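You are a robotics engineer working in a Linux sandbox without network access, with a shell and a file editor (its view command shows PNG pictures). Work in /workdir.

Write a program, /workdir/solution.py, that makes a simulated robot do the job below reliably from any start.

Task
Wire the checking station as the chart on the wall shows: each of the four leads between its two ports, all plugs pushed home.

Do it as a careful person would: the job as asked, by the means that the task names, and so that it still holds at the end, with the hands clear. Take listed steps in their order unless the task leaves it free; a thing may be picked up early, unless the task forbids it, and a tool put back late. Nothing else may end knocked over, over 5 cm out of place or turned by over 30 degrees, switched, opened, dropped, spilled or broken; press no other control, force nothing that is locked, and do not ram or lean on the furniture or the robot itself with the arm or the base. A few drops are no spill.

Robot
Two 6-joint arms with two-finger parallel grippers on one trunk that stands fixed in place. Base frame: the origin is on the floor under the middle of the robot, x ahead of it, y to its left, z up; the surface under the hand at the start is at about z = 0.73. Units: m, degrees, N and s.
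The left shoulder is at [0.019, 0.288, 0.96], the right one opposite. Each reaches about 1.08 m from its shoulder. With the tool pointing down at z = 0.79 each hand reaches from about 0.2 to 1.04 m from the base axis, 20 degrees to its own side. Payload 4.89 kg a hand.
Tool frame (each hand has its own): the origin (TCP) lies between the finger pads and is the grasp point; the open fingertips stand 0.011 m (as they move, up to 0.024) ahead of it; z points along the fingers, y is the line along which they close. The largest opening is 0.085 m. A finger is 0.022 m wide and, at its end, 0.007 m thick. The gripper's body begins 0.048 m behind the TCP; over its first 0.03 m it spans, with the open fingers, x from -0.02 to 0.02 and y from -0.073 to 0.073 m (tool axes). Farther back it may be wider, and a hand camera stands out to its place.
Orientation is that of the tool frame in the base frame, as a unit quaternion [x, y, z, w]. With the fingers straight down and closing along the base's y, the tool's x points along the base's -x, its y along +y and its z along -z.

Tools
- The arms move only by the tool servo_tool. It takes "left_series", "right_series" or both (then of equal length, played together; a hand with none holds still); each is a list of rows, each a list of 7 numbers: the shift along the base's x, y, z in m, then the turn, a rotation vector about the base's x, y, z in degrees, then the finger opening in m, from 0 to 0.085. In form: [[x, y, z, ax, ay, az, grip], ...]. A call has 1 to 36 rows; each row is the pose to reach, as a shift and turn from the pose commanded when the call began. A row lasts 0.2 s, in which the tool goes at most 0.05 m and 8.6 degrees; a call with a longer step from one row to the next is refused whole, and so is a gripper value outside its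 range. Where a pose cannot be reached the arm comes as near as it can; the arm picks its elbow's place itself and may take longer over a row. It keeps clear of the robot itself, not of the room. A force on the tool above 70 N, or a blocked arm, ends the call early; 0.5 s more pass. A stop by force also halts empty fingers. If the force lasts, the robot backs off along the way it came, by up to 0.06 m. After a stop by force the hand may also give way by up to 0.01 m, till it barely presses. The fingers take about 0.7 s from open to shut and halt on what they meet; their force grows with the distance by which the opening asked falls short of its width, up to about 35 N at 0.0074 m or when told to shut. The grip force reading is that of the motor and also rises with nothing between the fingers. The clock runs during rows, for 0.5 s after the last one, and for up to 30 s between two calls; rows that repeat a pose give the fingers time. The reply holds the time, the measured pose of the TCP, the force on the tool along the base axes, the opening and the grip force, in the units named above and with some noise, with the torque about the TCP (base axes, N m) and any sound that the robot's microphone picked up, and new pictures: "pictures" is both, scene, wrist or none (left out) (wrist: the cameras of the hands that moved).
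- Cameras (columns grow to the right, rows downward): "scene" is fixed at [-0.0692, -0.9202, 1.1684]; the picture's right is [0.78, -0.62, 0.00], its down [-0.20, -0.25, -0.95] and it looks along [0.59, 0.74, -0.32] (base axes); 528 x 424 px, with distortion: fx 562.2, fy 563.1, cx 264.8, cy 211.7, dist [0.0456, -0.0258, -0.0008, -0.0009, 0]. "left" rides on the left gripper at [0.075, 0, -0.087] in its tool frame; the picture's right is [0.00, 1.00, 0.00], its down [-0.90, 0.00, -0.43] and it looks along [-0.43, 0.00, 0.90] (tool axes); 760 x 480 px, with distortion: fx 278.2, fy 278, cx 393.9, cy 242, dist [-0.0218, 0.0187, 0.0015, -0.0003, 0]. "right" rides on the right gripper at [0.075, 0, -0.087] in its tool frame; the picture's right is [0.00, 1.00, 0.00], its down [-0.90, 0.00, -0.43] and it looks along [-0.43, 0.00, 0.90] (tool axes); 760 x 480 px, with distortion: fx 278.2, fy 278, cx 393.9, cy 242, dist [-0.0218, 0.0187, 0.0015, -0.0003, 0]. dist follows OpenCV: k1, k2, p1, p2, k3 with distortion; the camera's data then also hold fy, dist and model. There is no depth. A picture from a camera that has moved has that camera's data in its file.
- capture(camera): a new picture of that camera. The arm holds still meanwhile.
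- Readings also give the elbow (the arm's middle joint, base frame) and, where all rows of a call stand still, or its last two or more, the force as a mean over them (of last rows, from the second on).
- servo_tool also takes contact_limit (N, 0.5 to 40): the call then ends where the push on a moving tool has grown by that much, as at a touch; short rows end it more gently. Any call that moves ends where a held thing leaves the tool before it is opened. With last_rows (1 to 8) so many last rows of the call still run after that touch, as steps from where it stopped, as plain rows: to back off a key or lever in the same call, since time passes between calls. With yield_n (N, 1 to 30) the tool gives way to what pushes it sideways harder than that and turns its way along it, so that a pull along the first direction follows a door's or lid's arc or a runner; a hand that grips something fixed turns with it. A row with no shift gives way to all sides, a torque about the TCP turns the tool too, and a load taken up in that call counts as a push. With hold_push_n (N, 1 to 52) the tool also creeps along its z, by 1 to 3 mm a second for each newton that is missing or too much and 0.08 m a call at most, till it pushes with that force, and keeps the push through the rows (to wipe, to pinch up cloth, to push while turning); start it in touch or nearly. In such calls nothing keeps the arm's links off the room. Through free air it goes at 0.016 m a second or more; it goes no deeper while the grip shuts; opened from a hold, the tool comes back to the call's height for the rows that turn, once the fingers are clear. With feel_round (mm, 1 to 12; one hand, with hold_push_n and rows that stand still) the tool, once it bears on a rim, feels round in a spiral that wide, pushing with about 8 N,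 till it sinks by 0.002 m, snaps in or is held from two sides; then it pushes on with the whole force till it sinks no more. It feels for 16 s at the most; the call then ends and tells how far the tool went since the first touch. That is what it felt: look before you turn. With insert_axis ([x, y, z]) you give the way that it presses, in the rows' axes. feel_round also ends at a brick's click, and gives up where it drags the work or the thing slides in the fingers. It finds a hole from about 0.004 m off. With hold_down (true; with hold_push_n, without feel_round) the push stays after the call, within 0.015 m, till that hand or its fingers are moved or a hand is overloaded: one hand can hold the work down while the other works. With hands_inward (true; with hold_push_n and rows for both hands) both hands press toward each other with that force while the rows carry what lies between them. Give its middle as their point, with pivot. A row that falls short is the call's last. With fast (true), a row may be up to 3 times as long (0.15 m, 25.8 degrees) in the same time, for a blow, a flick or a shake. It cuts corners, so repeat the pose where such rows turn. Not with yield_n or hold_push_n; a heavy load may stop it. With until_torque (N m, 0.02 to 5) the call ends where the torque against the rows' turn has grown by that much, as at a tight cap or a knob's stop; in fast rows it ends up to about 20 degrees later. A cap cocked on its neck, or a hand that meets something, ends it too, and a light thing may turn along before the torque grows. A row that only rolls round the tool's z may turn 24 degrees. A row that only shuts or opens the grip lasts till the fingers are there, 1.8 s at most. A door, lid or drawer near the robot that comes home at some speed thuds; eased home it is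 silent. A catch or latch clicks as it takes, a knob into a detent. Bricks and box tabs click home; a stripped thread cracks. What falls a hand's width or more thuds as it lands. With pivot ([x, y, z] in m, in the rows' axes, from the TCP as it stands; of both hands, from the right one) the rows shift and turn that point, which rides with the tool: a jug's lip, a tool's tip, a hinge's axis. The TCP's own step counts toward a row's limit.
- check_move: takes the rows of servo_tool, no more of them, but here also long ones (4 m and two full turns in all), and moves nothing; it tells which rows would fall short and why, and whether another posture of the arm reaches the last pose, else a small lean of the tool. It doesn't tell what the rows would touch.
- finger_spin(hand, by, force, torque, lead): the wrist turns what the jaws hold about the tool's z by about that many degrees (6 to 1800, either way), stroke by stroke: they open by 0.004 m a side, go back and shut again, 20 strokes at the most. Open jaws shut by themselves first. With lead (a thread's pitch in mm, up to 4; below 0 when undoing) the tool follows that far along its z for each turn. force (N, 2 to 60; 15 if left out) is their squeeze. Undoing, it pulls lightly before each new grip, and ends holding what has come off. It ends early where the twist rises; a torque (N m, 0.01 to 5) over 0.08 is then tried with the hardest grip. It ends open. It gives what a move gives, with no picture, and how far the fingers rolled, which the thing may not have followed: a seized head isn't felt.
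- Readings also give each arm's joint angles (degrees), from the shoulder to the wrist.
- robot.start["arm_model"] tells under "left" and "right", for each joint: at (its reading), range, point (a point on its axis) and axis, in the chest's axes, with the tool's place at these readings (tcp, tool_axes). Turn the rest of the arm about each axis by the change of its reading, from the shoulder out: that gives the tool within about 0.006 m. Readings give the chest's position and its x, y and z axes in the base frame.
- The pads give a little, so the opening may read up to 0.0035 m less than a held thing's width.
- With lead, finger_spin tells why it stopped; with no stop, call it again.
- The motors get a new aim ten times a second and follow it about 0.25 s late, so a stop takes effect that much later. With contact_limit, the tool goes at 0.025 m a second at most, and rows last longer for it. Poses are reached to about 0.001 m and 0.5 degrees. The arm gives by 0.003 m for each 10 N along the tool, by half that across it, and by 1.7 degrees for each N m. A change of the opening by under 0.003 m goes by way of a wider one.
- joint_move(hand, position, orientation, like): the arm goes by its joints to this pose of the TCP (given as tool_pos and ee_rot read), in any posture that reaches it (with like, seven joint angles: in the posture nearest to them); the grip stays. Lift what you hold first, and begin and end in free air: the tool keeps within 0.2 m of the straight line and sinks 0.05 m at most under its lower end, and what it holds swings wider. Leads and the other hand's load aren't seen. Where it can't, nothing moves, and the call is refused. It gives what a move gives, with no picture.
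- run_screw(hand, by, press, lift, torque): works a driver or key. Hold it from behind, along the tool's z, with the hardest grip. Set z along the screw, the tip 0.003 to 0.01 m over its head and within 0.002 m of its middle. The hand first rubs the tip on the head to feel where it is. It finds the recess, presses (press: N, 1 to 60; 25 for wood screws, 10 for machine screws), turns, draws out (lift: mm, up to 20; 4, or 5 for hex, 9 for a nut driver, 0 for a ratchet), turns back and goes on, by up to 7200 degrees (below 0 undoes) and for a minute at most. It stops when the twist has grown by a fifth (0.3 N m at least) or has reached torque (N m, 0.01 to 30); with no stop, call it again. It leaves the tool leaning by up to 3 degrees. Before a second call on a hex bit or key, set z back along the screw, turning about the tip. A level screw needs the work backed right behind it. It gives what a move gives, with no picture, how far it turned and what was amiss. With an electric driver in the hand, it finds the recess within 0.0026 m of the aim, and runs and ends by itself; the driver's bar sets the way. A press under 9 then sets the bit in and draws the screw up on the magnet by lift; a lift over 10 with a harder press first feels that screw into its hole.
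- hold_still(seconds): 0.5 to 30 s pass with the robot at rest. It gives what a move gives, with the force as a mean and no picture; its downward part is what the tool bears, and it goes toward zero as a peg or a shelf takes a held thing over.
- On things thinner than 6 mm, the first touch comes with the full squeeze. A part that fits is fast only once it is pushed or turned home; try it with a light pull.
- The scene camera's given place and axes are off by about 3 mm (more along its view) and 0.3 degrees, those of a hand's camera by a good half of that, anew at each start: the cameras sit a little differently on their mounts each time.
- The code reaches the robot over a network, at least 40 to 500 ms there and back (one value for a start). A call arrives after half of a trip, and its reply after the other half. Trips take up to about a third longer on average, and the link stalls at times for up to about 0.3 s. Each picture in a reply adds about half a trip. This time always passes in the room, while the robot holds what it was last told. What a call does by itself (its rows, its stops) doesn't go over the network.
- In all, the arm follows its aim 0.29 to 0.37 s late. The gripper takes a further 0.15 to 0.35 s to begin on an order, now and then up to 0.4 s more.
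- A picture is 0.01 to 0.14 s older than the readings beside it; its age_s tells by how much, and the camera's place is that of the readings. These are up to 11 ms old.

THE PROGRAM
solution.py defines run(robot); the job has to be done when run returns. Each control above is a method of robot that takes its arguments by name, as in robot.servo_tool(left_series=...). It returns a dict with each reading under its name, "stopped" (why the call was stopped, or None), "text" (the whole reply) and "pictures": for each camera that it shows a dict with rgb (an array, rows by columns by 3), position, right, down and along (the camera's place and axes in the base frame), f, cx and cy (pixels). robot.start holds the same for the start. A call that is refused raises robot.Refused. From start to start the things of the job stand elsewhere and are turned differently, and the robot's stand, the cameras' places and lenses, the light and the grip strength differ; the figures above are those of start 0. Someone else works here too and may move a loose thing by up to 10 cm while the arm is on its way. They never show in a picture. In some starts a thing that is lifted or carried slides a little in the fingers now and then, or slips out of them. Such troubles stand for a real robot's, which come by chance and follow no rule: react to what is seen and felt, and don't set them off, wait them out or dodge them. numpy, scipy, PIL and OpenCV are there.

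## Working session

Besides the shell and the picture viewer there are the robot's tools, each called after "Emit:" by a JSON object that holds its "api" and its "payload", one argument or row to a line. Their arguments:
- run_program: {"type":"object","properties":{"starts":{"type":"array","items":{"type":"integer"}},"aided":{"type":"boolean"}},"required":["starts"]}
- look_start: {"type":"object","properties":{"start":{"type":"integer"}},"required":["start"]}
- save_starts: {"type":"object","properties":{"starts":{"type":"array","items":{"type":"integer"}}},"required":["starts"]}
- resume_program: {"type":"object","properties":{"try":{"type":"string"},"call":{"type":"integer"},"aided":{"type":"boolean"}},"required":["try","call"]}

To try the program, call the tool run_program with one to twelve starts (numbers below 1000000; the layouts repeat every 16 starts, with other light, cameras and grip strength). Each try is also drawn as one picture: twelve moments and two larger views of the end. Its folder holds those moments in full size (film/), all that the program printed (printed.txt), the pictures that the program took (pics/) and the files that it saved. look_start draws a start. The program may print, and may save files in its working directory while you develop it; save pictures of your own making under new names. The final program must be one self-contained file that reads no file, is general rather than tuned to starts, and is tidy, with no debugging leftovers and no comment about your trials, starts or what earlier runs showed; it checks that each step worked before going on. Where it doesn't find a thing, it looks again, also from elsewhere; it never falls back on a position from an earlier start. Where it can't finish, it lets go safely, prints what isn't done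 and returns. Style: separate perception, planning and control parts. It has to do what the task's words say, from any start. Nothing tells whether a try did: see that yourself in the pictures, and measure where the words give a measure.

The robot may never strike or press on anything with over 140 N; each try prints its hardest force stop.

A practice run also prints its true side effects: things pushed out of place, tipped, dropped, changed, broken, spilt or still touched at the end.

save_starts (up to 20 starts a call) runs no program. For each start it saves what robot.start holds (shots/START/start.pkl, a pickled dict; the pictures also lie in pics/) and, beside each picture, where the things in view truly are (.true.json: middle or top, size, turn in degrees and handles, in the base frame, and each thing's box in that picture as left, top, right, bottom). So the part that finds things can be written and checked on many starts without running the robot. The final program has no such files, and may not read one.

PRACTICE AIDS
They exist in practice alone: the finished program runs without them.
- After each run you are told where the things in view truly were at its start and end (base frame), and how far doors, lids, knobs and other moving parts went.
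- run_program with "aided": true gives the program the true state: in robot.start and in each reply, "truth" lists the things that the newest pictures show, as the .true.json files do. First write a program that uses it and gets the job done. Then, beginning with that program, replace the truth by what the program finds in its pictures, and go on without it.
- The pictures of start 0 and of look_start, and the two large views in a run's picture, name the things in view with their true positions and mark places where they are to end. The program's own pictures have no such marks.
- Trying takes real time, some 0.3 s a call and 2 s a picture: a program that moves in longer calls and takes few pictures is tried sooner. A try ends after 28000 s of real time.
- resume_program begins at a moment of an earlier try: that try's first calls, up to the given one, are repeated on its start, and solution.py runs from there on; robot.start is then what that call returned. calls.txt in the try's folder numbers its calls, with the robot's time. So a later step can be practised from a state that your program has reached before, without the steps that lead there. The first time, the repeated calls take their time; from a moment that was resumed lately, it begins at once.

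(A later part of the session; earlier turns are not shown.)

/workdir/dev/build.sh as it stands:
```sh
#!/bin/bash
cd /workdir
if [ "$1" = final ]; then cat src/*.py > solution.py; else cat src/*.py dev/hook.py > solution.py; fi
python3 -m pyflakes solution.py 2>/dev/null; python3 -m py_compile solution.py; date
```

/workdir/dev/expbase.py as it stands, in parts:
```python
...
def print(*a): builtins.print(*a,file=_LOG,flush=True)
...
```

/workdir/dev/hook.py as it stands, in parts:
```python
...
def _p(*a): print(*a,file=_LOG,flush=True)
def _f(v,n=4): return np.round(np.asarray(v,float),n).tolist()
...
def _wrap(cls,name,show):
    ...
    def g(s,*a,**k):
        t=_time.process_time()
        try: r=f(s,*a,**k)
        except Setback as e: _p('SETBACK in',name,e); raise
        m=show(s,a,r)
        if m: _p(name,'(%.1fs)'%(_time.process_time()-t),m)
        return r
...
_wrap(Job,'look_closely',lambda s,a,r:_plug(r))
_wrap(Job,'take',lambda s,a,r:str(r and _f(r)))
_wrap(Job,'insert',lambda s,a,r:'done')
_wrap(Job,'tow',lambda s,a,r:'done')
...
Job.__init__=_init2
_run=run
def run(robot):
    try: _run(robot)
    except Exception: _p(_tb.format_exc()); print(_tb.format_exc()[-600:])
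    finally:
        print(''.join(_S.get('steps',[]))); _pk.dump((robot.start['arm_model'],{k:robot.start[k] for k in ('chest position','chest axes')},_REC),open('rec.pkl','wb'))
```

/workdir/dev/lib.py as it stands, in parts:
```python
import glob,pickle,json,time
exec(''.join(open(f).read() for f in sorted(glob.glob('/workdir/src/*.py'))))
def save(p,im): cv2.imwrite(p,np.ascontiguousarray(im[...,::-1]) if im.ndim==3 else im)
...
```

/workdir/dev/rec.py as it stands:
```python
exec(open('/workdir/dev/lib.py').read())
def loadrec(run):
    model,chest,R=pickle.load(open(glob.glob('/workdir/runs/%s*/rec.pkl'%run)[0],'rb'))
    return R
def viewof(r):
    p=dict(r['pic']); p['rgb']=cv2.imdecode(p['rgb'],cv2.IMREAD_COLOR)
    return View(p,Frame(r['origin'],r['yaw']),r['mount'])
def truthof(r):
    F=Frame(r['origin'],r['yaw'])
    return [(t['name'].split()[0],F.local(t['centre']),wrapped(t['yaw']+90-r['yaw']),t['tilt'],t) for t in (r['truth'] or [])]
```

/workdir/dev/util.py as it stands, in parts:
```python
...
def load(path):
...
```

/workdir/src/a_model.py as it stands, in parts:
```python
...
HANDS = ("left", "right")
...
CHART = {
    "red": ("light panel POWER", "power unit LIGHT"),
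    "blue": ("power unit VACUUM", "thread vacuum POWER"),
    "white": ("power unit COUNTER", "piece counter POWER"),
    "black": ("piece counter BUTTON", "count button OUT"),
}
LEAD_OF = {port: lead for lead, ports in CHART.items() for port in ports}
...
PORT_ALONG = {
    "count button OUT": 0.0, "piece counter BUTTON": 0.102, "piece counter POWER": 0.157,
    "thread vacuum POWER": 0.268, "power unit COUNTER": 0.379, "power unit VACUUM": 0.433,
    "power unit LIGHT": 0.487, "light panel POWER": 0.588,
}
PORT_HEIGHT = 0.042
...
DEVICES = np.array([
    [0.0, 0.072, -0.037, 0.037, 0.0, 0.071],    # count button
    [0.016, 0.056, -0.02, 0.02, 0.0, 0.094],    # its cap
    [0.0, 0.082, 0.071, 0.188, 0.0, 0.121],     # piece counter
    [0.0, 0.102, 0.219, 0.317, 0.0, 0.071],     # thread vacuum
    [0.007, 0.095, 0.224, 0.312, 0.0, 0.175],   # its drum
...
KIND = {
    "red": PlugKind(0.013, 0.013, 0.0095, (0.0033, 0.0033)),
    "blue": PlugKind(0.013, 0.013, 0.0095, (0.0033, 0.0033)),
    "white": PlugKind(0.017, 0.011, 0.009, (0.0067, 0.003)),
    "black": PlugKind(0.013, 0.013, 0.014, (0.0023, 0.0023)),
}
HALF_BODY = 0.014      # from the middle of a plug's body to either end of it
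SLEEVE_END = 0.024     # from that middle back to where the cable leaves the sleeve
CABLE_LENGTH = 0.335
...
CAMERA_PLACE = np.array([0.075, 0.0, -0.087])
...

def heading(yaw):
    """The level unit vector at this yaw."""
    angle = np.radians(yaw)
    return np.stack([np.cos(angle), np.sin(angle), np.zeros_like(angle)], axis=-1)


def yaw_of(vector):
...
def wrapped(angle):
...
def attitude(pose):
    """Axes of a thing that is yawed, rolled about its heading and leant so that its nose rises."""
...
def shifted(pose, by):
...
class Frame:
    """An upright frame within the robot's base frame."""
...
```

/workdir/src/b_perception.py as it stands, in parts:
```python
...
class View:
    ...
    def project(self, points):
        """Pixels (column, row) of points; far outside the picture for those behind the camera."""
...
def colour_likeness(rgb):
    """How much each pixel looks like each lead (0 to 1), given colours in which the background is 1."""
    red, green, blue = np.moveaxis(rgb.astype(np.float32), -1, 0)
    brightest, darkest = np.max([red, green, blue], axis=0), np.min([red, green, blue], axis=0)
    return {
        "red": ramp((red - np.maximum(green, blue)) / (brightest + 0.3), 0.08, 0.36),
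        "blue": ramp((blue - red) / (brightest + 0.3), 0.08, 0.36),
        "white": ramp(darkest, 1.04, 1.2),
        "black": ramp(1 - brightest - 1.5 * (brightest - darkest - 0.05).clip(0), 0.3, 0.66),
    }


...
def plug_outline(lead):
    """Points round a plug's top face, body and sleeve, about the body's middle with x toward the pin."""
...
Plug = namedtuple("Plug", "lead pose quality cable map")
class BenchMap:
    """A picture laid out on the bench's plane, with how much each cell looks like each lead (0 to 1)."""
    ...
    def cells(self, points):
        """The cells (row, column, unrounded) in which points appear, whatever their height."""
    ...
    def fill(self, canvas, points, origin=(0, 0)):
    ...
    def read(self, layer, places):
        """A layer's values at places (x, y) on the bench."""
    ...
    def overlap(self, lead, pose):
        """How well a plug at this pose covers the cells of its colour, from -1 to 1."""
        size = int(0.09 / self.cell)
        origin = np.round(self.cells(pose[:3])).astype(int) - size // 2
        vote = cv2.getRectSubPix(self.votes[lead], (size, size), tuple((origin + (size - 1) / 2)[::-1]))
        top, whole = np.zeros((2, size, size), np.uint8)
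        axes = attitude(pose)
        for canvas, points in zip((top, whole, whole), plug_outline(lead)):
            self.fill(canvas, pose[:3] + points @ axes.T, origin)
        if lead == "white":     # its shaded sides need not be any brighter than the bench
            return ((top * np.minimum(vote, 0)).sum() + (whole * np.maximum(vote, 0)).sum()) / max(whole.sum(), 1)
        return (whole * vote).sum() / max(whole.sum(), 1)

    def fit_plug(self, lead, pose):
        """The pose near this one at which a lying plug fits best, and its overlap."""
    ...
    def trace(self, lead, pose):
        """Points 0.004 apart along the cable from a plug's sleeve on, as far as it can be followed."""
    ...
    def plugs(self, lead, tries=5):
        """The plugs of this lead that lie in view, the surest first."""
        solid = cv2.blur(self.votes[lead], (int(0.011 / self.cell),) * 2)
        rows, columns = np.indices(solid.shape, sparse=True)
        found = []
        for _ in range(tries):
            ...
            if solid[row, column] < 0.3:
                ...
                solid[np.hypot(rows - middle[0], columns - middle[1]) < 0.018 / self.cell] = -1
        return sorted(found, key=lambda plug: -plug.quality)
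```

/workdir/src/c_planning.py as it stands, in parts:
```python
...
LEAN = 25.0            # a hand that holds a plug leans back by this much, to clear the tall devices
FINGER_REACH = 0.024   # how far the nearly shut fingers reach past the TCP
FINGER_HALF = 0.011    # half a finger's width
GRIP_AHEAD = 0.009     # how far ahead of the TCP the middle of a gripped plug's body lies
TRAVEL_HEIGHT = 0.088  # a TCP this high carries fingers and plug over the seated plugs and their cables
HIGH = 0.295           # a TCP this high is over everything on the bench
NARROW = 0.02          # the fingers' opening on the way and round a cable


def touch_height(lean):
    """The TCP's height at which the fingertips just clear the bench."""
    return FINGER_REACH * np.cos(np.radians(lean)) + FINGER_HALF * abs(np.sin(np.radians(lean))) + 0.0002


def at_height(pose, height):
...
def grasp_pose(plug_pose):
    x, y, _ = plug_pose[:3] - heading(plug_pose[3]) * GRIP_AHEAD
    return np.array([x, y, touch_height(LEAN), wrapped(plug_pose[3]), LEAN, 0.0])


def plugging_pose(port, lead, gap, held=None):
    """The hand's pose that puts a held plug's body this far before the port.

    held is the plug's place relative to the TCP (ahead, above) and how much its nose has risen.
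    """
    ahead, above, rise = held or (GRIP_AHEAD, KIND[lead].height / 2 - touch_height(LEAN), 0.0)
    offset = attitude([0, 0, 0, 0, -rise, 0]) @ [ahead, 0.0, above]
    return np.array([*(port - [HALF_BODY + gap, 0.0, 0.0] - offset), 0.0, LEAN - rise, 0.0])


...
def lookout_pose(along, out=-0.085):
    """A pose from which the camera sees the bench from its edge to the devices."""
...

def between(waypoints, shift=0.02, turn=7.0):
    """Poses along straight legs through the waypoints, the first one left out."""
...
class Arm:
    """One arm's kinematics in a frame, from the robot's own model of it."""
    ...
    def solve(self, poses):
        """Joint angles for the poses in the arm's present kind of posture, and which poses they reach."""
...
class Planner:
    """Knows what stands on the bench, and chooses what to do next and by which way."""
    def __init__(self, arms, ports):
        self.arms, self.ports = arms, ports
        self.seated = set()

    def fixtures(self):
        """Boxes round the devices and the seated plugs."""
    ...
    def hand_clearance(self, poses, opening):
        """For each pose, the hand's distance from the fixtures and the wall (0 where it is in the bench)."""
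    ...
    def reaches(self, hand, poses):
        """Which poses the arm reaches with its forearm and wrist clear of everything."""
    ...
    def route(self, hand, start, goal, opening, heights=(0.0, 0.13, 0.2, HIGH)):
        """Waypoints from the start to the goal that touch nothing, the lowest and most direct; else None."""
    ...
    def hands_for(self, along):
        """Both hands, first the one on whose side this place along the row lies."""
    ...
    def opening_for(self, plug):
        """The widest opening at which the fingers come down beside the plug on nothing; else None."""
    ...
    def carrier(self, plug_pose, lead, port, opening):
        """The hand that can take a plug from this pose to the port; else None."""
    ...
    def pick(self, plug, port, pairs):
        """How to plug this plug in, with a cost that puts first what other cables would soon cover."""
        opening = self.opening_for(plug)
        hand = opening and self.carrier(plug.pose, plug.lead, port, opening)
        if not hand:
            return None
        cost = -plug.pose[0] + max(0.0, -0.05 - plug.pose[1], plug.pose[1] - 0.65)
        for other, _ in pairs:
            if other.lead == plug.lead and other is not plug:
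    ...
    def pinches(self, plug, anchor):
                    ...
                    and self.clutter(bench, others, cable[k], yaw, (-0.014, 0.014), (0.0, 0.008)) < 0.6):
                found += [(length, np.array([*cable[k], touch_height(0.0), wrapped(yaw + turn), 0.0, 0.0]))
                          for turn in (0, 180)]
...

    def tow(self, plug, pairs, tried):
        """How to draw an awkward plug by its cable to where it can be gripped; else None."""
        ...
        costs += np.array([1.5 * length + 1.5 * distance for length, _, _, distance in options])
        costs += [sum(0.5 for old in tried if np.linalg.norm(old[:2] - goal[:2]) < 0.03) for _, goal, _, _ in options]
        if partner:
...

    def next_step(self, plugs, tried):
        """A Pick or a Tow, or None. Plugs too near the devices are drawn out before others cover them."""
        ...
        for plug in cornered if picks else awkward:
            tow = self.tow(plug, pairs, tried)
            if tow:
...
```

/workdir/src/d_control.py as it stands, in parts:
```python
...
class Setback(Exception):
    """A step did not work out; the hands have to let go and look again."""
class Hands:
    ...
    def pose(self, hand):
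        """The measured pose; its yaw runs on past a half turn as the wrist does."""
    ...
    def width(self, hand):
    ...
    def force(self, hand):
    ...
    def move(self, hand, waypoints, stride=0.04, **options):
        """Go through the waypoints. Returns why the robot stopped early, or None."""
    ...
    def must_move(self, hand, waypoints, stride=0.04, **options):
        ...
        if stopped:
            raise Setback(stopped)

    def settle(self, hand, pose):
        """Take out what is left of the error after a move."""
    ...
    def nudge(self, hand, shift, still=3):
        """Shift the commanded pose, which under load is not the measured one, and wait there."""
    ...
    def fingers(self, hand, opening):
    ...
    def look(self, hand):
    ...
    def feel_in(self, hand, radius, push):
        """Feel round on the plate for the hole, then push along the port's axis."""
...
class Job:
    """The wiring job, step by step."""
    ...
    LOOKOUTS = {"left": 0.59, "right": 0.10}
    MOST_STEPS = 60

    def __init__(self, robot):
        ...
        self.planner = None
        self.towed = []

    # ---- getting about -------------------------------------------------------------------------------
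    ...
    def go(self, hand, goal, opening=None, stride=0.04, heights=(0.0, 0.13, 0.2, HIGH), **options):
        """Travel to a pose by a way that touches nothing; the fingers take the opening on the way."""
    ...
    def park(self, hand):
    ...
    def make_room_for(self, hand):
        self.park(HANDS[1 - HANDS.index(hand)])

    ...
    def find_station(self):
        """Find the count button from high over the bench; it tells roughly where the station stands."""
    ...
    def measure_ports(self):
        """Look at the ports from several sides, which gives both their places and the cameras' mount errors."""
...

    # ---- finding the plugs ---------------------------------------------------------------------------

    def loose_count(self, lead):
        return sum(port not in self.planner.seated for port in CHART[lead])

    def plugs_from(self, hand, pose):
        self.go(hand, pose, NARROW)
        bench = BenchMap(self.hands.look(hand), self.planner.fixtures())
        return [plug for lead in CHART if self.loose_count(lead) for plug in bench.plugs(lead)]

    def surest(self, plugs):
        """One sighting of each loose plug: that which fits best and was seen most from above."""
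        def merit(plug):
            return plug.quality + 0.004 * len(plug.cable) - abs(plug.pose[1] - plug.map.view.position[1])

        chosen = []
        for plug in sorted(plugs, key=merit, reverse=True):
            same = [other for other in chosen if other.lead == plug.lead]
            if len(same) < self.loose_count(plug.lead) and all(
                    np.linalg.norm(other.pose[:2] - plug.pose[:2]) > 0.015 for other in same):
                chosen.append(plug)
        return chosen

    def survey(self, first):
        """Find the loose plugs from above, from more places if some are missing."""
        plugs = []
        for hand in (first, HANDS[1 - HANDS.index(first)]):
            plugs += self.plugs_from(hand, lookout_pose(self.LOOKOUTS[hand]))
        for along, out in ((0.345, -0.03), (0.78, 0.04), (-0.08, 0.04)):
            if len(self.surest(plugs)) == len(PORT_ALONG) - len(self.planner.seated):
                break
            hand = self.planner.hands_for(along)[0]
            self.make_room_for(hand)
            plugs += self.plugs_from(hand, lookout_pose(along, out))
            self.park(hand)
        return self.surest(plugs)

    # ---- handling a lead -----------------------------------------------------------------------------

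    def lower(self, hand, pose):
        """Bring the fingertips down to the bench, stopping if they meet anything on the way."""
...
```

View /tmp/a.png

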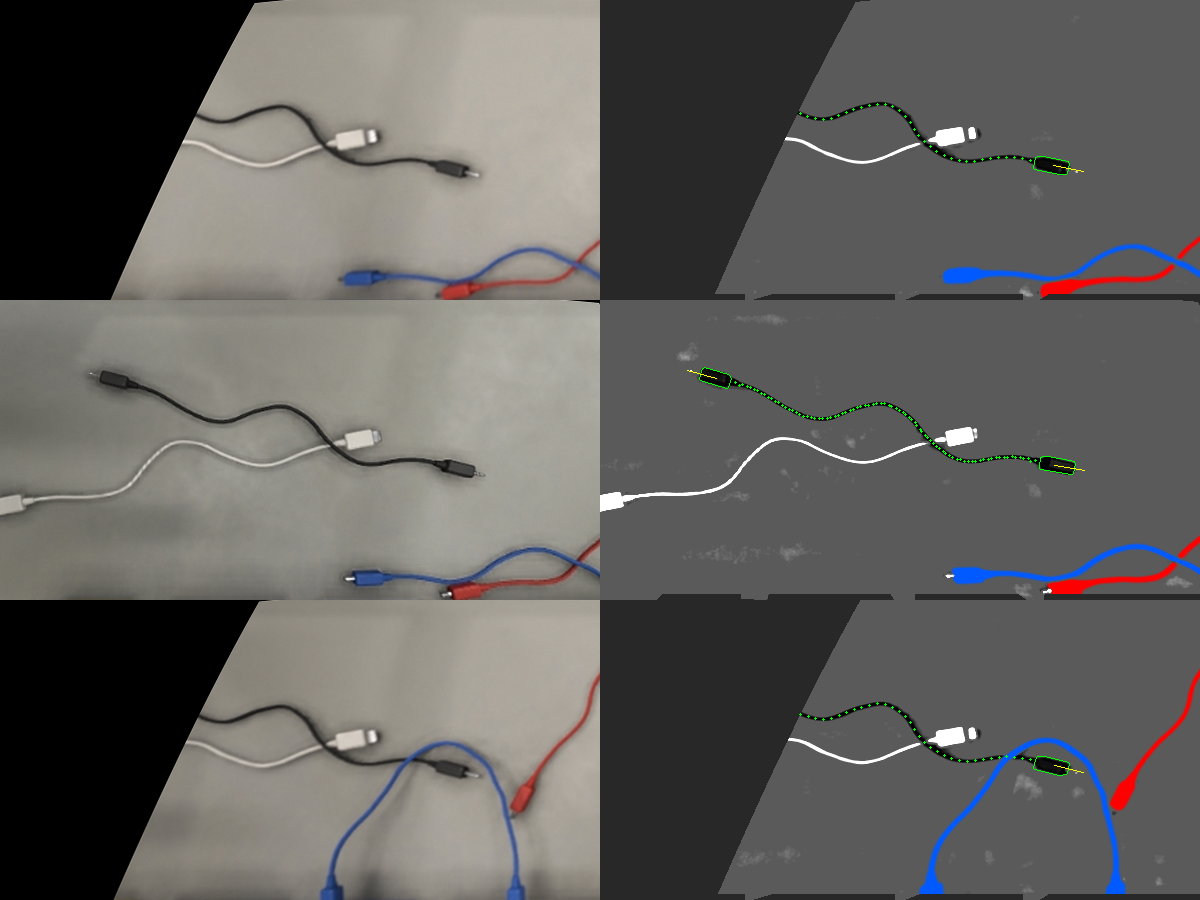

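```bash
cd /workdir && cat > /tmp/t.py <<'E'
exec(open('/workdir/dev/rec.py').read())
R=loadrec('006_start0')
ims=[]
for i,r in enumerate(R):
  if r['who']=='look_closely':
    v=viewof(r); lead=r['step'][1]; pose=r['step'][2]
    n,c,yaw,tl,t=min([t for t in truthof(r) if t[0]==lead],key=lambda t:np.linalg.norm(t[1][:2]-pose[:2]))
    x,y=pose[:2]
    m=BenchMap(v,DEVICES,(x-.08,x+.08,y-.08,y+.08),.0005); p,q=m.fit_plug(lead,pose)
    print(i,lead,t['size'],'along err %.1f side %.1f yaw %.1f q %.2f'%((p[:3]-c)@heading(yaw)*1e3,(p[:3]-c)@heading(yaw+90)*1e3,wrapped(p[3]-yaw),q))
    k=8; uv=v.project(c); u0,v0=int(uv[0])-16,int(uv[1])-28
    im=cv2.resize(v.rgb[v0:v0+52,u0:u0+32],None,fx=k,fy=k,interpolation=cv2.INTER_CUBIC); im=(255*(im/255.)**.7).astype(np.uint8).copy()
    for pts in plug_outline(lead):
        h=cv2.convexHull(((v.project(p[:3]+pts@attitude(p).T)-[u0,v0]+.5)*k).astype(np.int32)); cv2.polylines(im,[h],True,(0,255,0),1)
    ims.append(im)
ims.append(ims[0]*0)
save('/tmp/a.png',np.vstack([np.hstack(ims[:5]),np.hstack(ims[5:10])]))
E
python3 /tmp/t.py
```

```text
15 blue [0.013, 0.013, 0.048] along err -0.2 side -1.2 yaw -0.4 q 0.83
21 blue [0.013, 0.013, 0.048] along err 0.6 side 0.8 yaw -0.4 q 0.88
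27 red [0.013, 0.013, 0.048] along err -0.2 side -1.4 yaw 0.1 q 0.82
33 red [0.013, 0.013, 0.048] along err -1.3 side -0.7 yaw -0.4 q 0.80
39 black [0.013, 0.013, 0.052] along err -3.6 side -1.0 yaw 2.1 q 0.57
45 white [0.017, 0.011, 0.047] along err -1.9 side -0.8 yaw 0.1 q 0.63
51 white [0.017, 0.011, 0.047] along err -0.1 side 0.7 yaw 0.6 q 0.65
57 white [0.017, 0.011, 0.047] along err 0.4 side -0.7 yaw -0.4 q 0.71
63 black [0.013, 0.013, 0.052] along err -5.5 side 0.8 yaw -2.4 q 0.65
```

View /tmp/a.png

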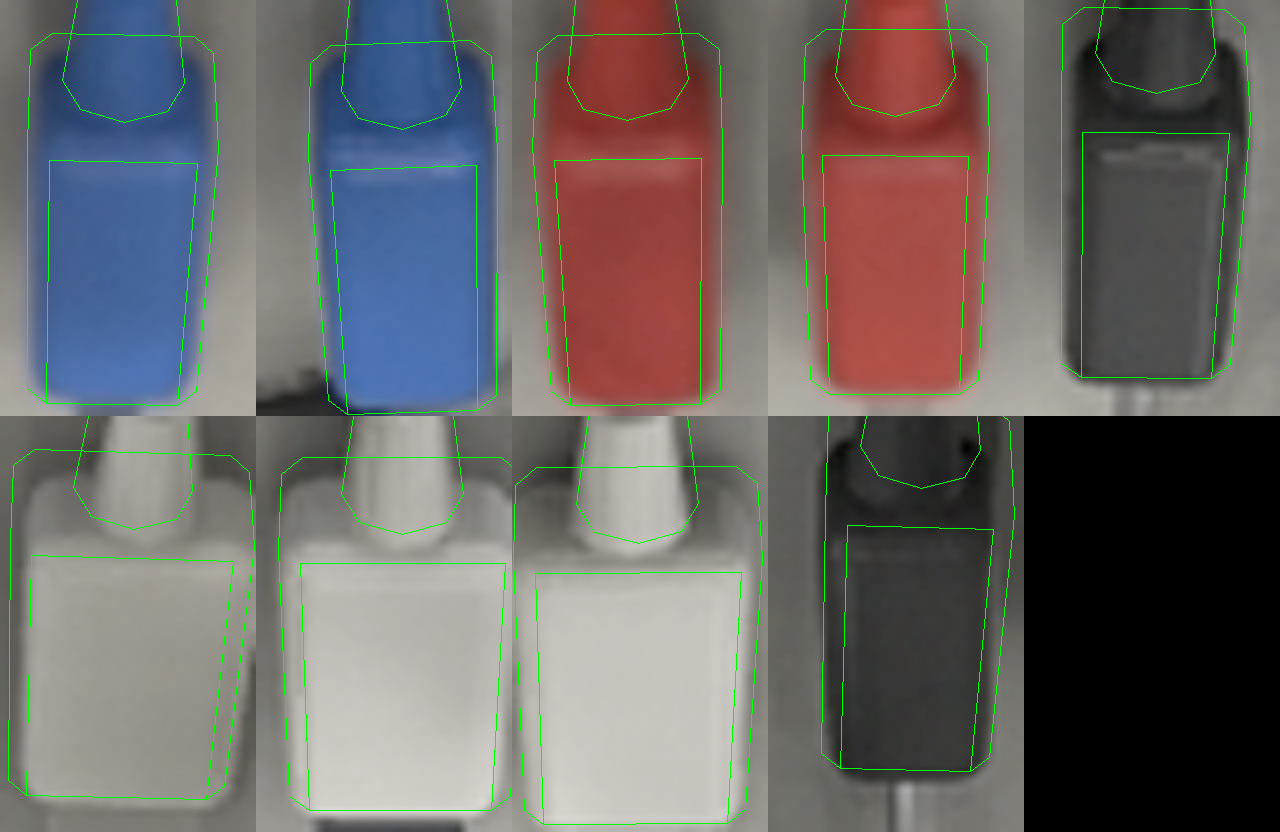

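```bash
cd /workdir && python3 - <<'E'
def sub(f,a,b):
    s=open(f).read(); assert s.count(a)==1,(f,a,s.count(a)); open(f,'w').write(s.replace(a,b))
A,B,C,D=['src/'+n for n in ('a_model.py','b_perception.py','c_planning.py','d_control.py')]
sub(A,"HALF_BODY = 0.014 ","HALF_BODY = 0.013 ")
sub(A,"SLEEVE_END = 0.024","SLEEVE_END = 0.025")
sub(B,"0.3, 0.66)","0.27, 0.57)")
sub(B,'''        return sorted(found, key=lambda plug: -plug.quality)
''','''        return sorted(found, key=lambda plug: -plug.quality)

    def gap_at(self, lead, port):
        """How far the body of the plug in this port stands off the plate; None if no plug is there."""
        gaps = np.arange(-0.002, KIND[lead].pin + 0.002, 0.00025)
        scores = [max(self.overlap(lead, np.array([*(port - [HALF_BODY + gap, side, 0.0]), 0.0, 0.0, 0.0]))
                      for side in (-0.001, 0.0, 0.001)) for gap in gaps]
        return gaps[int(np.argmax(scores))] if max(scores) > 0.25 else None

    def far_end(self, lead, pose):
        """A stand-in for the unseen plug at the other end of this plug's cable; None if too little is seen."""
        x, y = self.corner + self.cells(pose[:3]) * self.cell
        cable = self.trace(lead, np.array([x, y, *pose[2:]]))[::-1]
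        if len(cable) < 25:
            return None
        yaw = yaw_of(cable[0] - cable[4])
        place = np.array([*cable[0], KIND[lead].height / 2]) + heading(yaw) * SLEEVE_END
        return Plug(lead, np.array([*place, yaw, 0.0, 0.0]), 0.0, cable, self)
''')
sub(C,"GRIP_AHEAD = 0.009 ","GRIP_AHEAD = 0.0115")
sub(C,'''def touch_height(lean):
    """The TCP's height at which the fingertips just clear the bench."""
    return FINGER_REACH * np.cos(np.radians(lean)) + FINGER_HALF * abs(np.sin(np.radians(lean))) + 0.0002
''','''PINCH_HEIGHT = FINGER_REACH + 0.0008     # the TCP's height with upright fingers just over the bench
GRIP_HEIGHT = FINGER_REACH * np.cos(np.radians(LEAN)) + FINGER_HALF * np.sin(np.radians(LEAN)) + 0.0015
''')
s=open(C).read().replace("touch_height(LEAN)","GRIP_HEIGHT").replace("touch_height(0.0)","PINCH_HEIGHT").replace("round a cable\n\n\nPINCH","round a cable\nPINCH"); open(C,'w').write(s)
sub(C,'''def plugging_pose(port, lead, gap, held=None):
    """The hand's pose that puts a held plug's body this far before the port.

    held is the plug's place relative to the TCP (ahead, above) and how much its nose has risen.
    """
    ahead, above, rise = held or (GRIP_AHEAD, KIND[lead].height / 2 - GRIP_HEIGHT, 0.0)
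    offset = attitude([0, 0, 0, 0, -rise, 0]) @ [ahead, 0.0, above]
    return np.array([*(port - [HALF_BODY + gap, 0.0, 0.0] - offset), 0.0, LEAN - rise, 0.0])
''','''def plugging_pose(port, lead, gap, grip_height=GRIP_HEIGHT):
    """The hand's pose that puts this far before the port the body of a plug that it gripped at this height."""
    return np.array([*(port + [-HALF_BODY - gap - GRIP_AHEAD, 0.0, grip_height - KIND[lead].height / 2]), 0, LEAN, 0])
''')
sub(C,'''def between(''','''def checking_pose(along):
    """A pose from which the camera looks straight down along the devices' fronts."""
    return np.array([-0.105, along, 0.125, 180.0, 0.0, 0.0])


def between(''')
sub(C,'''        self.seated = set()
''','''        self.seated = set()     # ports that hold their plugs
        self.missed = []        # poses of plugs at which a grip failed
        self.towed = []         # poses to which cables were drawn
''')
sub(C,'''        opening = self.opening_for(plug)
        hand = opening and self.carrier(plug.pose, plug.lead, port, opening)
        if not hand:
            return None
        cost = -plug.pose[0] + max(0.0, -0.05 - plug.pose[1], plug.pose[1] - 0.65)
''','''        misses = sum(np.linalg.norm(old[:2] - plug.pose[:2]) < 0.012 for old in self.missed)
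        opening = plug.quality > 0 and misses < 2 and self.opening_for(plug)
        hand = opening and self.carrier(plug.pose, plug.lead, port, opening)
        if not hand:
            return None
        cost = -plug.pose[0] + max(0.0, -0.05 - plug.pose[1], plug.pose[1] - 0.65) + 0.3 * misses
''')
sub(C,"def tow(self, plug, pairs, tried):","def tow(self, plug, pairs):")
sub(C,"for old in tried if","for old in self.towed if")
sub(C,"def next_step(self, plugs, tried):","def next_step(self, plugs):")
sub(C,"self.tow(plug, pairs, tried)","self.tow(plug, pairs)")
s=open(D).read()
i=s.index("    # ---- finding the plugs")
s=s[:i]+'''    # ---- finding the plugs ---------------------------------------------------------------------------

    def loose_count(self, lead):
        return sum(port not in self.planner.seated for port in CHART[lead])

    def bench_from(self, hand, pose):
        self.go(hand, pose, NARROW)
        return BenchMap(self.hands.look(hand), self.planner.fixtures())

    def surest(self, plugs):
        """One sighting of each loose plug: that which fits best and was seen most from above."""
        def merit(plug):
            return plug.quality + 0.004 * len(plug.cable) - abs(plug.pose[1] - plug.map.view.position[1])

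        chosen = []
        for plug in sorted(plugs, key=merit, reverse=True):
            same = [other for other in chosen if other.lead == plug.lead]
            if len(same) < self.loose_count(plug.lead) and all(
                    np.linalg.norm(other.pose[:2] - plug.pose[:2]) > 0.015 for other in same):
                chosen.append(plug)
        return chosen

    def stand_ins(self, plugs, benches):
        """For each lead with one plug unseen, where its cable leads from the other plug."""
        found = []
        for lead, ports in CHART.items():
            known = [plug.pose for plug in plugs if plug.lead == lead]
            known += [np.array([*(self.planner.ports[port] - [HALF_BODY, 0, 0]), 0, 0, 0])
                      for port in ports if port in self.planner.seated]
            ends = [bench.far_end(lead, known[0]) for bench in benches] if len(known) == 1 else []
            if any(ends):
                found.append(max(filter(None, ends), key=lambda end: len(end.cable)))
        return found

    def survey(self, first):
        """Find the loose plugs from above, from more places if some are missing."""
        leads = [lead for lead in CHART if self.loose_count(lead)]
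        benches = [self.bench_from(hand, lookout_pose(self.LOOKOUTS[hand])) for hand in (first, other_hand(first))]
        plugs = [plug for bench in benches for lead in leads for plug in bench.plugs(lead)]
        for along, out in ((0.345, -0.03), (0.78, 0.04), (-0.08, 0.04)):
            if len(self.surest(plugs)) == len(PORT_ALONG) - len(self.planner.seated):
                break
            hand = self.planner.hands_for(along)[0]
            self.make_room_for(hand)
            benches.append(self.bench_from(hand, lookout_pose(along, out)))
            plugs += [plug for lead in leads for plug in benches[-1].plugs(lead)]
            self.park(hand)
        plugs = self.surest(plugs)
        return plugs + self.stand_ins(plugs, benches)

    # ---- handling a lead -----------------------------------------------------------------------------

    def lower(self, hand, pose):
        """Bring the fingertips down to the pose, or to just over what they meet on the way."""
        hands = self.hands
        hands.must_move(hand, [shifted(pose, [0, 0, 0.016])], 0.02)
        touched = hands.move(hand, [pose], 0.003, contact_limit=4)
        for _ in range(3):
            if not touched and hands.force(hand)[2] < 2.0:
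                break
            touched = hands.nudge(hand, np.array([0.0, 0.0, 0.0012]))
        if hands.pose(hand)[2] > pose[2] + 0.0045:
            raise Setback("the fingers came down on something")

    def withdraw(self, hand, opening=NARROW):
        """Let go and lift the hand clear."""
        self.hands.fingers(hand, opening)
        self.hands.must_move(hand, [at_height(self.hands.pose(hand), TRAVEL_HEIGHT)], 0.02)

    def tow(self, tow):
        """Pinch a cable and draw it along the bench."""
        hand, hands = tow.hand, self.hands
        self.planner.towed.append(tow.goal)
        self.make_room_for(hand)
        above = self.go(hand, at_height(tow.pinch, TRAVEL_HEIGHT), NARROW)
        wound = np.array([0, 0, 0, above[3] - tow.pinch[3], 0, 0])
        self.lower(hand, tow.pinch + wound)
        hands.fingers(hand, 0.0)
        if not 0.0015 < hands.width(hand) < 0.0055:
            raise Setback("the fingers did not close on the %s cable" % tow.lead)
        lift = [0, 0, 0.015]
        hands.must_move(hand, [shifted(tow.pinch + wound, lift), shifted(tow.goal + wound, lift),
                               shifted(tow.goal + wound, [0, 0, 0.007])], 0.005, contact_limit=self.TUG)
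        self.withdraw(hand)

    def look_closely(self, hand, plug):
        """The plug as the hand's camera now sees it from close by."""
        x, y = plug.pose[:2]
        bounds = (x - 0.08, x + 0.08, y - 0.08, y + 0.08)
        bench = BenchMap(self.hands.look(hand), self.planner.fixtures(), bounds, 0.0005)
        pose, quality = bench.fit_plug(plug.lead, plug.pose)
        if quality < 0.35 or np.linalg.norm(pose[:2] - plug.pose[:2]) > 0.015 or abs(pose[3] - plug.pose[3]) > 25:
            raise Setback("the %s plug is not where it was seen" % plug.lead)
        return Plug(plug.lead, pose, quality, plug.cable, bench)

    def check_grip(self, hand, lead):
        if abs(self.hands.width(hand) - KIND[lead].width) > 0.002:
            raise Setback("the fingers do not hold the %s plug" % lead)

    def take(self, pick):
        """Grip a plug across its body and lift it. Returns the TCP's height as the fingers closed."""
        hand, hands = pick.hand, self.hands
        self.make_room_for(hand)
        self.planner.missed.append(pick.plug.pose)
        above = self.go(hand, at_height(grasp_pose(pick.plug.pose), TRAVEL_HEIGHT - 0.012), pick.opening)
        grasp = grasp_pose(self.look_closely(hand, pick.plug).pose)
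        grasp[3] = above[3] + wrapped(grasp[3] - above[3])
        self.lower(hand, grasp)
        hands.fingers(hand, 0.0)
        self.check_grip(hand, pick.plug.lead)
        height = hands.pose(hand)[2]
        hands.look(hand)
        hands.must_move(hand, [at_height(grasp, TRAVEL_HEIGHT)], 0.012, contact_limit=self.TUG)
        self.planner.missed.pop()
        return height

    def push(self, hand, distance):
        """Push the held plug along the ports' axis until it bears hard."""
        goal = shifted(self.hands.pose(hand), [distance + 0.011, 0.0, 0.0])
        self.hands.move(hand, [goal], 0.002, contact_limit=17)

    def press_home(self, hand, port, gap):
        """With the fingers open round a plug that sticks in its port: grip it squarely and push."""
        hands, lead = self.hands, LEAD_OF[port]
        pose = plugging_pose(self.planner.ports[port], lead, gap)
        hands.must_move(hand, [pose], 0.004, contact_limit=self.TUG)
        hands.settle(hand, pose)
        hands.fingers(hand, 0.0)
        self.check_grip(hand, lead)
        self.push(hand, gap)

    def insert(self, hand, port, grip_height):
        """Carry the held plug to its port, push it home and let go."""
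        hands, lead = self.hands, LEAD_OF[port]
        gap, opening = KIND[lead].pin + 0.01, KIND[lead].width + 0.012
        front = plugging_pose(self.planner.ports[port], lead, gap, grip_height)
        self.go(hand, at_height(front, TRAVEL_HEIGHT), stride=0.015, heights=(0.0, 0.13), contact_limit=self.TUG)
        hands.must_move(hand, [front], 0.005, contact_limit=self.TUG)
        hands.settle(hand, front)
        self.check_grip(hand, lead)
        hands.look(hand)
        hands.sounds.clear()
        self.push(hand, gap)
        square = "snap" in hands.sounds and hands.pose(hand)[0] < -0.0215     # else the fingers touch the plate
        if "snap" not in hands.sounds:
            hands.feel_in(hand, 5, 16)
        if "snap" not in hands.sounds:
            self.push(hand, 0.0)
        if "snap" not in hands.sounds:
            hands.move(hand, [front], 0.005)
            raise Setback("the %s plug did not go into %s" % (lead, port))
        self.planner.seated.add(port)
        hands.look(hand)
        if not square:
            hands.fingers(hand, opening)
            self.press_home(hand, port, 0.001)
        self.withdraw(hand, opening)

    def recover(self, hand):
        """After a setback: put down what the hand holds and get clear."""
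        hands = self.hands
        pose = hands.pose(hand)
        if hands.grip[hand] == 0.0 and hands.width(hand) > 0.008 and pose[2] > 0.04:
            spot = np.array([min(pose[0], -0.11), *pose[1:]])
            hands.move(hand, [spot], 0.005, contact_limit=self.TUG)
            hands.move(hand, [at_height(hands.pose(hand), GRIP_HEIGHT + 0.002)], 0.005, contact_limit=4)
        hands.fingers(hand, max(NARROW, hands.width(hand) + 0.01) if hands.grip[hand] == 0.0 else hands.grip[hand])
        pose = hands.pose(hand)
        hands.move(hand, [at_height(pose, max(pose[2], TRAVEL_HEIGHT))], 0.02)

    # ---- the whole job -------------------------------------------------------------------------------

    def inspect(self):
        """Look down on the seated plugs. Returns the gaps of those that stand off their plates."""
        gaps = {}
        for along in (0.05, 0.21, 0.43, 0.56):
            ports = [port for port in self.planner.seated - set(gaps) if abs(PORT_ALONG[port] - along) < 0.07]
            if not ports:
                continue
            hand = self.planner.hands_for(along)[0]
            self.make_room_for(hand)
            self.go(hand, checking_pose(along), NARROW)
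            bench = BenchMap(self.hands.look(hand), DEVICES, (-0.12, 0.03, along - 0.14, along + 0.14), 0.0005)
            gaps.update({port: bench.gap_at(LEAD_OF[port], self.planner.ports[port]) for port in ports})
        return gaps

    def wire(self):
        self.find_station()
        self.measure_ports()
        hand = "left"
        for _ in range(self.MOST_STEPS):
            if len(self.planner.seated) == len(PORT_ALONG):
                break
            try:
                step = self.planner.next_step(self.survey(hand))
                if step is None:
                    break
                hand = step.hand
                if isinstance(step, Tow):
                    self.tow(step)
                else:
                    self.insert(hand, step.port, self.take(step))
            except Setback as setback:
                print("Setback:", setback)
                self.recover(hand)
        self.inspect()
        for hand in HANDS:
            self.park(hand)


def run(robot):
    job = Job(robot)
    job.wire()
    print("Not plugged in:", sorted(set(PORT_ALONG) - job.planner.seated))
'''
s=s.replace("        self.towed = []\n","").replace("    MOST_STEPS = 60\n","    TUG = 6.0           # N; a pull on a lead stays under the force that draws a plug out\n    MOST_STEPS = 26\n")
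s=s.replace("self.park(HANDS[1 - HANDS.index(hand)])","self.park(other_hand(hand))")
s=s.replace("raise Setback(stopped)","raise Setback(stopped.split(\";\")[0])")
open(D,'w').write(s)
sub(A,'''def heading(yaw):''','''def other_hand(hand):
    return HANDS[1 - HANDS.index(hand)]


def heading(yaw):''')
sub('dev/hook.py',"_wrap(Job,'take',lambda s,a,r:str(r and _f(r)))","_wrap(Job,'take',lambda s,a,r:str(r and _f(r)))\n_wrap(Job,'inspect',lambda s,a,r:str({k:v and round(v*1e3,1) for k,v in r.items()}))")
sub('dev/hook.py',"except Setback as e: _p('SETBACK in',name,e); raise","except Setback as e: _p('SETBACK in',name,e); _S.setdefault('steps',[]).append('!'); raise")
sub('dev/hook.py',"_run=run\n","_run=run\nimport builtins as _b\ndef print(*a,**k):\n    if a and a[0]=='Setback:': return\n    _b.print(*a,**k)\n")
E
cat > /tmp/t.py <<'E'
exec(open('/workdir/dev/rec.py').read())
R=loadrec('006_start0')
for i,r in enumerate(R):
  if r['who']=='look_closely':
    v=viewof(r); lead=r['step'][1]; pose=r['step'][2]
    n,c,yaw,tl,t=min([t for t in truthof(r) if t[0]==lead],key=lambda t:np.linalg.norm(t[1][:2]-pose[:2]))
    x,y=pose[:2]
    m=BenchMap(v,DEVICES,(x-.08,x+.08,y-.08,y+.08),.0005); p,q=m.fit_plug(lead,pose)
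    print(i,lead,'along err %.1f side %.1f yaw %.1f q %.2f'%((p[:3]-c)@heading(yaw)*1e3,(p[:3]-c)@heading(yaw+90)*1e3,wrapped(p[3]-yaw),q))
for i in (9,10,26):
    v=viewof(R[i]); m=BenchMap(v,DEVICES); P=m.plugs('black'); print(i,[(p.pose[[0,1,3]].round(3),round(p.quality,2)) for p in P])
for s in (0,2,6):
  st=pickle.load(open('/workdir/shots/%d/start.pkl'%s,'rb'))
  fr=Frame({0:(0.5552,-0.4286,0.73),2:(0.7042,-0.3281,.73),6:(0.5041,-0.378,.73)}[s])
  P=Planner({h:Arm(st['arm_model'][h],st,fr) for h in HANDS},{p:np.array([0,y,PORT_HEIGHT]) for p,y in PORT_ALONG.items()})
  for a in (0.05, 0.21, 0.43, 0.56):
    h=P.hands_for(a)[0]; r=P.route(h,lookout_pose(a),checking_pose(a),.02); print(s,a,h,P.hand_clearance(checking_pose(a)[None],.02),r and [x.round(2).tolist() for x in r])
E
python3 /tmp/t.py; dev/build.sh
```

```text
15 blue along err 0.4 side -1.2 yaw -0.4 q 0.86
21 blue along err 1.2 side 0.7 yaw -0.4 q 0.91
27 red along err 0.7 side -1.4 yaw 0.1 q 0.85
33 red along err -0.4 side -0.7 yaw -0.4 q 0.83
39 black along err -2.6 side -1.2 yaw 2.1 q 0.89
45 white along err -0.7 side -0.7 yaw -0.9 q 0.65
51 white along err 0.8 side 0.7 yaw 0.6 q 0.67
57 white along err 1.3 side -0.7 yaw -0.4 q 0.73
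63 black along err -5.2 side 0.9 yaw -2.4 q 0.86
9 [(array([-0.132,  0.355, 77.5  ]), np.float64(0.62))]
10 [(array([-2.19e-01,  1.50e-02,  2.54e+02]), np.float64(0.82)), (array([-0.132,  0.355, 79.   ]), np.float64(0.69))]
26 [(array([-0.132,  0.354, 75.   ]), np.float64(0.64))]
0 0.05 right [0.08354041] [[-0.1, 0.05, 0.12, -180.0, 0.0, 0.0]]
0 0.21 right [0.03106445] [[-0.1, 0.21, 0.12, 180.0, 0.0, 0.0]]
0 0.43 left [0.09837174] [[-0.1, 0.43, 0.12, -180.0, 0.0, 0.0]]
0 0.56 left [0.0980816] [[-0.1, 0.56, 0.12, -180.0, 0.0, 0.0]]
2 0.05 right [0.08354041] None
2 0.21 right [0.03106445] [[-0.1, 0.21, 0.12, 180.0, 0.0, 0.0]]
2 0.43 left [0.09837174] [[-0.1, 0.43, 0.12, -180.0, 0.0, 0.0]]
2 0.56 left [0.0980816] None
6 0.05 right [0.08354041] None
6 0.21 right [0.03106445] [[-0.1, 0.21, 0.12, 180.0, 0.0, 0.0]]
6 0.43 left [0.09837174] [[-0.1, 0.43, 0.12, -180.0, 0.0, 0.0]]
6 0.56 left [0.0980816] [[-0.1, 0.56, 0.12, -180.0, 0.0, 0.0]]
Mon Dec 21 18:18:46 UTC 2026
```

```bash
cd /workdir && cat > dev/sub.py <<'E'
def sub(f,a,b):
    s=open(f).read(); assert s.count(a)==1,(f,a,s.count(a)); open(f,'w').write(s.replace(a,b))
A,B,C,D=['/workdir/src/'+n for n in ('a_model.py','b_perception.py','c_planning.py','d_control.py')]
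H='/workdir/dev/hook.py'
E
python3 - <<'E'
exec(open('/workdir/dev/sub.py').read())
sub(B,'''        return (whole * vote).sum() / max(whole.sum(), 1)
''','''        beyond = whole.copy()   # the body has to end where the pin begins
        self.fill(beyond, pose[:3] + (plug_outline(lead)[1] + [0.005, 0.0, 0.0]) @ axes.T, origin)
        return ((whole * vote).sum() - ((beyond - whole) * np.maximum(vote, 0)).sum()) / max(whole.sum(), 1)
''')
E
cat >> /tmp/t.py <<'E'
  print(st['arm_model']['right']['range'])
  for a,h in ((.05,'right'),(.56,'left')):
    for yaw in (0,90,150,180,-180,-150,-90):
        p=checking_pose(a); p[3]=yaw; an,ok=P.arms[h].solve(p[None]); print(s,a,yaw,ok,P.reaches(h,p[None]),np.degrees(an).round()) if abs(yaw)>=180 else 0
E
python3 /tmp/t.py | grep -v '\[\['; python3 /tmp/t.py | grep -v 'right\|left\|along\|array'
```

```text
15 blue along err 0.7 side -1.2 yaw -0.4 q 0.86
21 blue along err 1.5 side 0.7 yaw -0.4 q 0.90
27 red along err 0.7 side -1.4 yaw 0.1 q 0.85
33 red along err -0.4 side -0.7 yaw -0.4 q 0.83
39 black along err -2.0 side -1.2 yaw 2.1 q 0.89
45 white along err -0.7 side -0.7 yaw -0.9 q 0.65
51 white along err 0.8 side 0.7 yaw 0.6 q 0.67
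57 white along err 1.3 side -0.7 yaw -0.4 q 0.73
63 black along err -4.0 side 0.5 yaw -2.4 q 0.85
9 [(array([-0.132,  0.355, 77.5  ]), np.float64(0.62))]
10 [(array([-2.190e-01,  1.500e-02,  2.555e+02]), np.float64(0.82)), (array([-0.132,  0.355, 79.   ]), np.float64(0.68))]
26 [(array([-0.132,  0.354, 75.   ]), np.float64(0.63))]
2 0.05 right [0.08354041] None
2 0.56 left [0.0980816] None
6 0.05 right [0.08354041] None
[[-170.0, 170.0], [-95.0, 112.0], [0.0, 0.0], [2.0, 164.0], [-66.0, 273.0], [-170.0, 170.0], [-175.0, 175.0]]
0 0.05 180 [False] [False] [[ -14.    0.  137.  137.   90. -194.]]
0 0.05 -180 [ True] [ True] [[-14.   0. 137. 137.  90. 166.]]
0 0.56 180 [False] [False] [[ 21.  12. 123. 135.  90. 200.]]
0 0.56 -180 [ True] [ True] [[  21.   12.  123.  135.   90. -160.]]
[[-170.0, 170.0], [-95.0, 112.0], [0.0, 0.0], [2.0, 164.0], [-66.0, 273.0], [-170.0, 170.0], [-175.0, 175.0]]
2 0.05 180 [False] [False] [[   1.   20.  111.  132.   90. -179.]]
2 0.05 -180 [False] [False] [[  1.  20. 111. 132.  90. 181.]]
2 0.56 180 [False] [False] [[  6.  22. 109. 131.  90. 186.]]
2 0.56 -180 [False] [False] [[   6.   22.  109.  131.   90. -174.]]
[[-170.0, 170.0], [-95.0, 112.0], [0.0, 0.0], [2.0, 164.0], [-66.0, 273.0], [-170.0, 170.0], [-175.0, 175.0]]
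6 0.05 180 [False] [False] [[  -7.   -6.  143.  137.   90. -187.]]
6 0.05 -180 [False] [False] [[ -7.  -6. 143. 137.  90. 173.]]
6 0.56 180 [False] [False] [[ 16.   3. 134. 137.  90. 196.]]
6 0.56 -180 [ True] [ True] [[  16.    3.  134.  137.   90. -164.]]
```

```bash
cd /workdir && python3 - <<'E'
exec(open('/workdir/dev/sub.py').read())
sub(C,"    return np.array([-0.105, along, 0.125, 180.0, 0.0, 0.0])","    return np.array([*(np.array([-0.03, along, 0.125]) + CAMERA_PLACE[0] * heading(140.0)), 140.0, 0.0, 0.0])")
E
python3 /tmp/t.py | grep ' right \| left '; dev/build.sh
```

```text
0 0.05 right [0.05500612] [[-0.09, 0.1, 0.12, 140.0, 0.0, 0.0]]
0 0.21 right [0.03341028] [[-0.09, 0.26, 0.12, 140.0, 0.0, 0.0]]
0 0.43 left [0.07401713] [[-0.09, 0.48, 0.12, 140.0, 0.0, 0.0]]
0 0.56 left [0.07363108] [[-0.09, 0.61, 0.12, 140.0, 0.0, 0.0]]
2 0.05 right [0.05500612] [[-0.09, 0.1, 0.12, 140.0, 0.0, 0.0]]
2 0.21 right [0.03341028] [[-0.09, 0.26, 0.12, 140.0, 0.0, 0.0]]
2 0.43 left [0.07401713] [[-0.09, 0.48, 0.12, 140.0, 0.0, 0.0]]
2 0.56 left [0.07363108] [[-0.09, 0.61, 0.12, 140.0, 0.0, 0.0]]
6 0.05 right [0.05500612] [[-0.09, 0.1, 0.12, 140.0, 0.0, 0.0]]
6 0.21 right [0.03341028] [[-0.09, 0.26, 0.12, 140.0, 0.0, 0.0]]
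6 0.43 left [0.07401713] [[-0.09, 0.48, 0.12, 140.0, 0.0, 0.0]]
6 0.56 left [0.07363108] [[-0.09, 0.61, 0.12, 140.0, 0.0, 0.0]]
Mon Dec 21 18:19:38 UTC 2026
```

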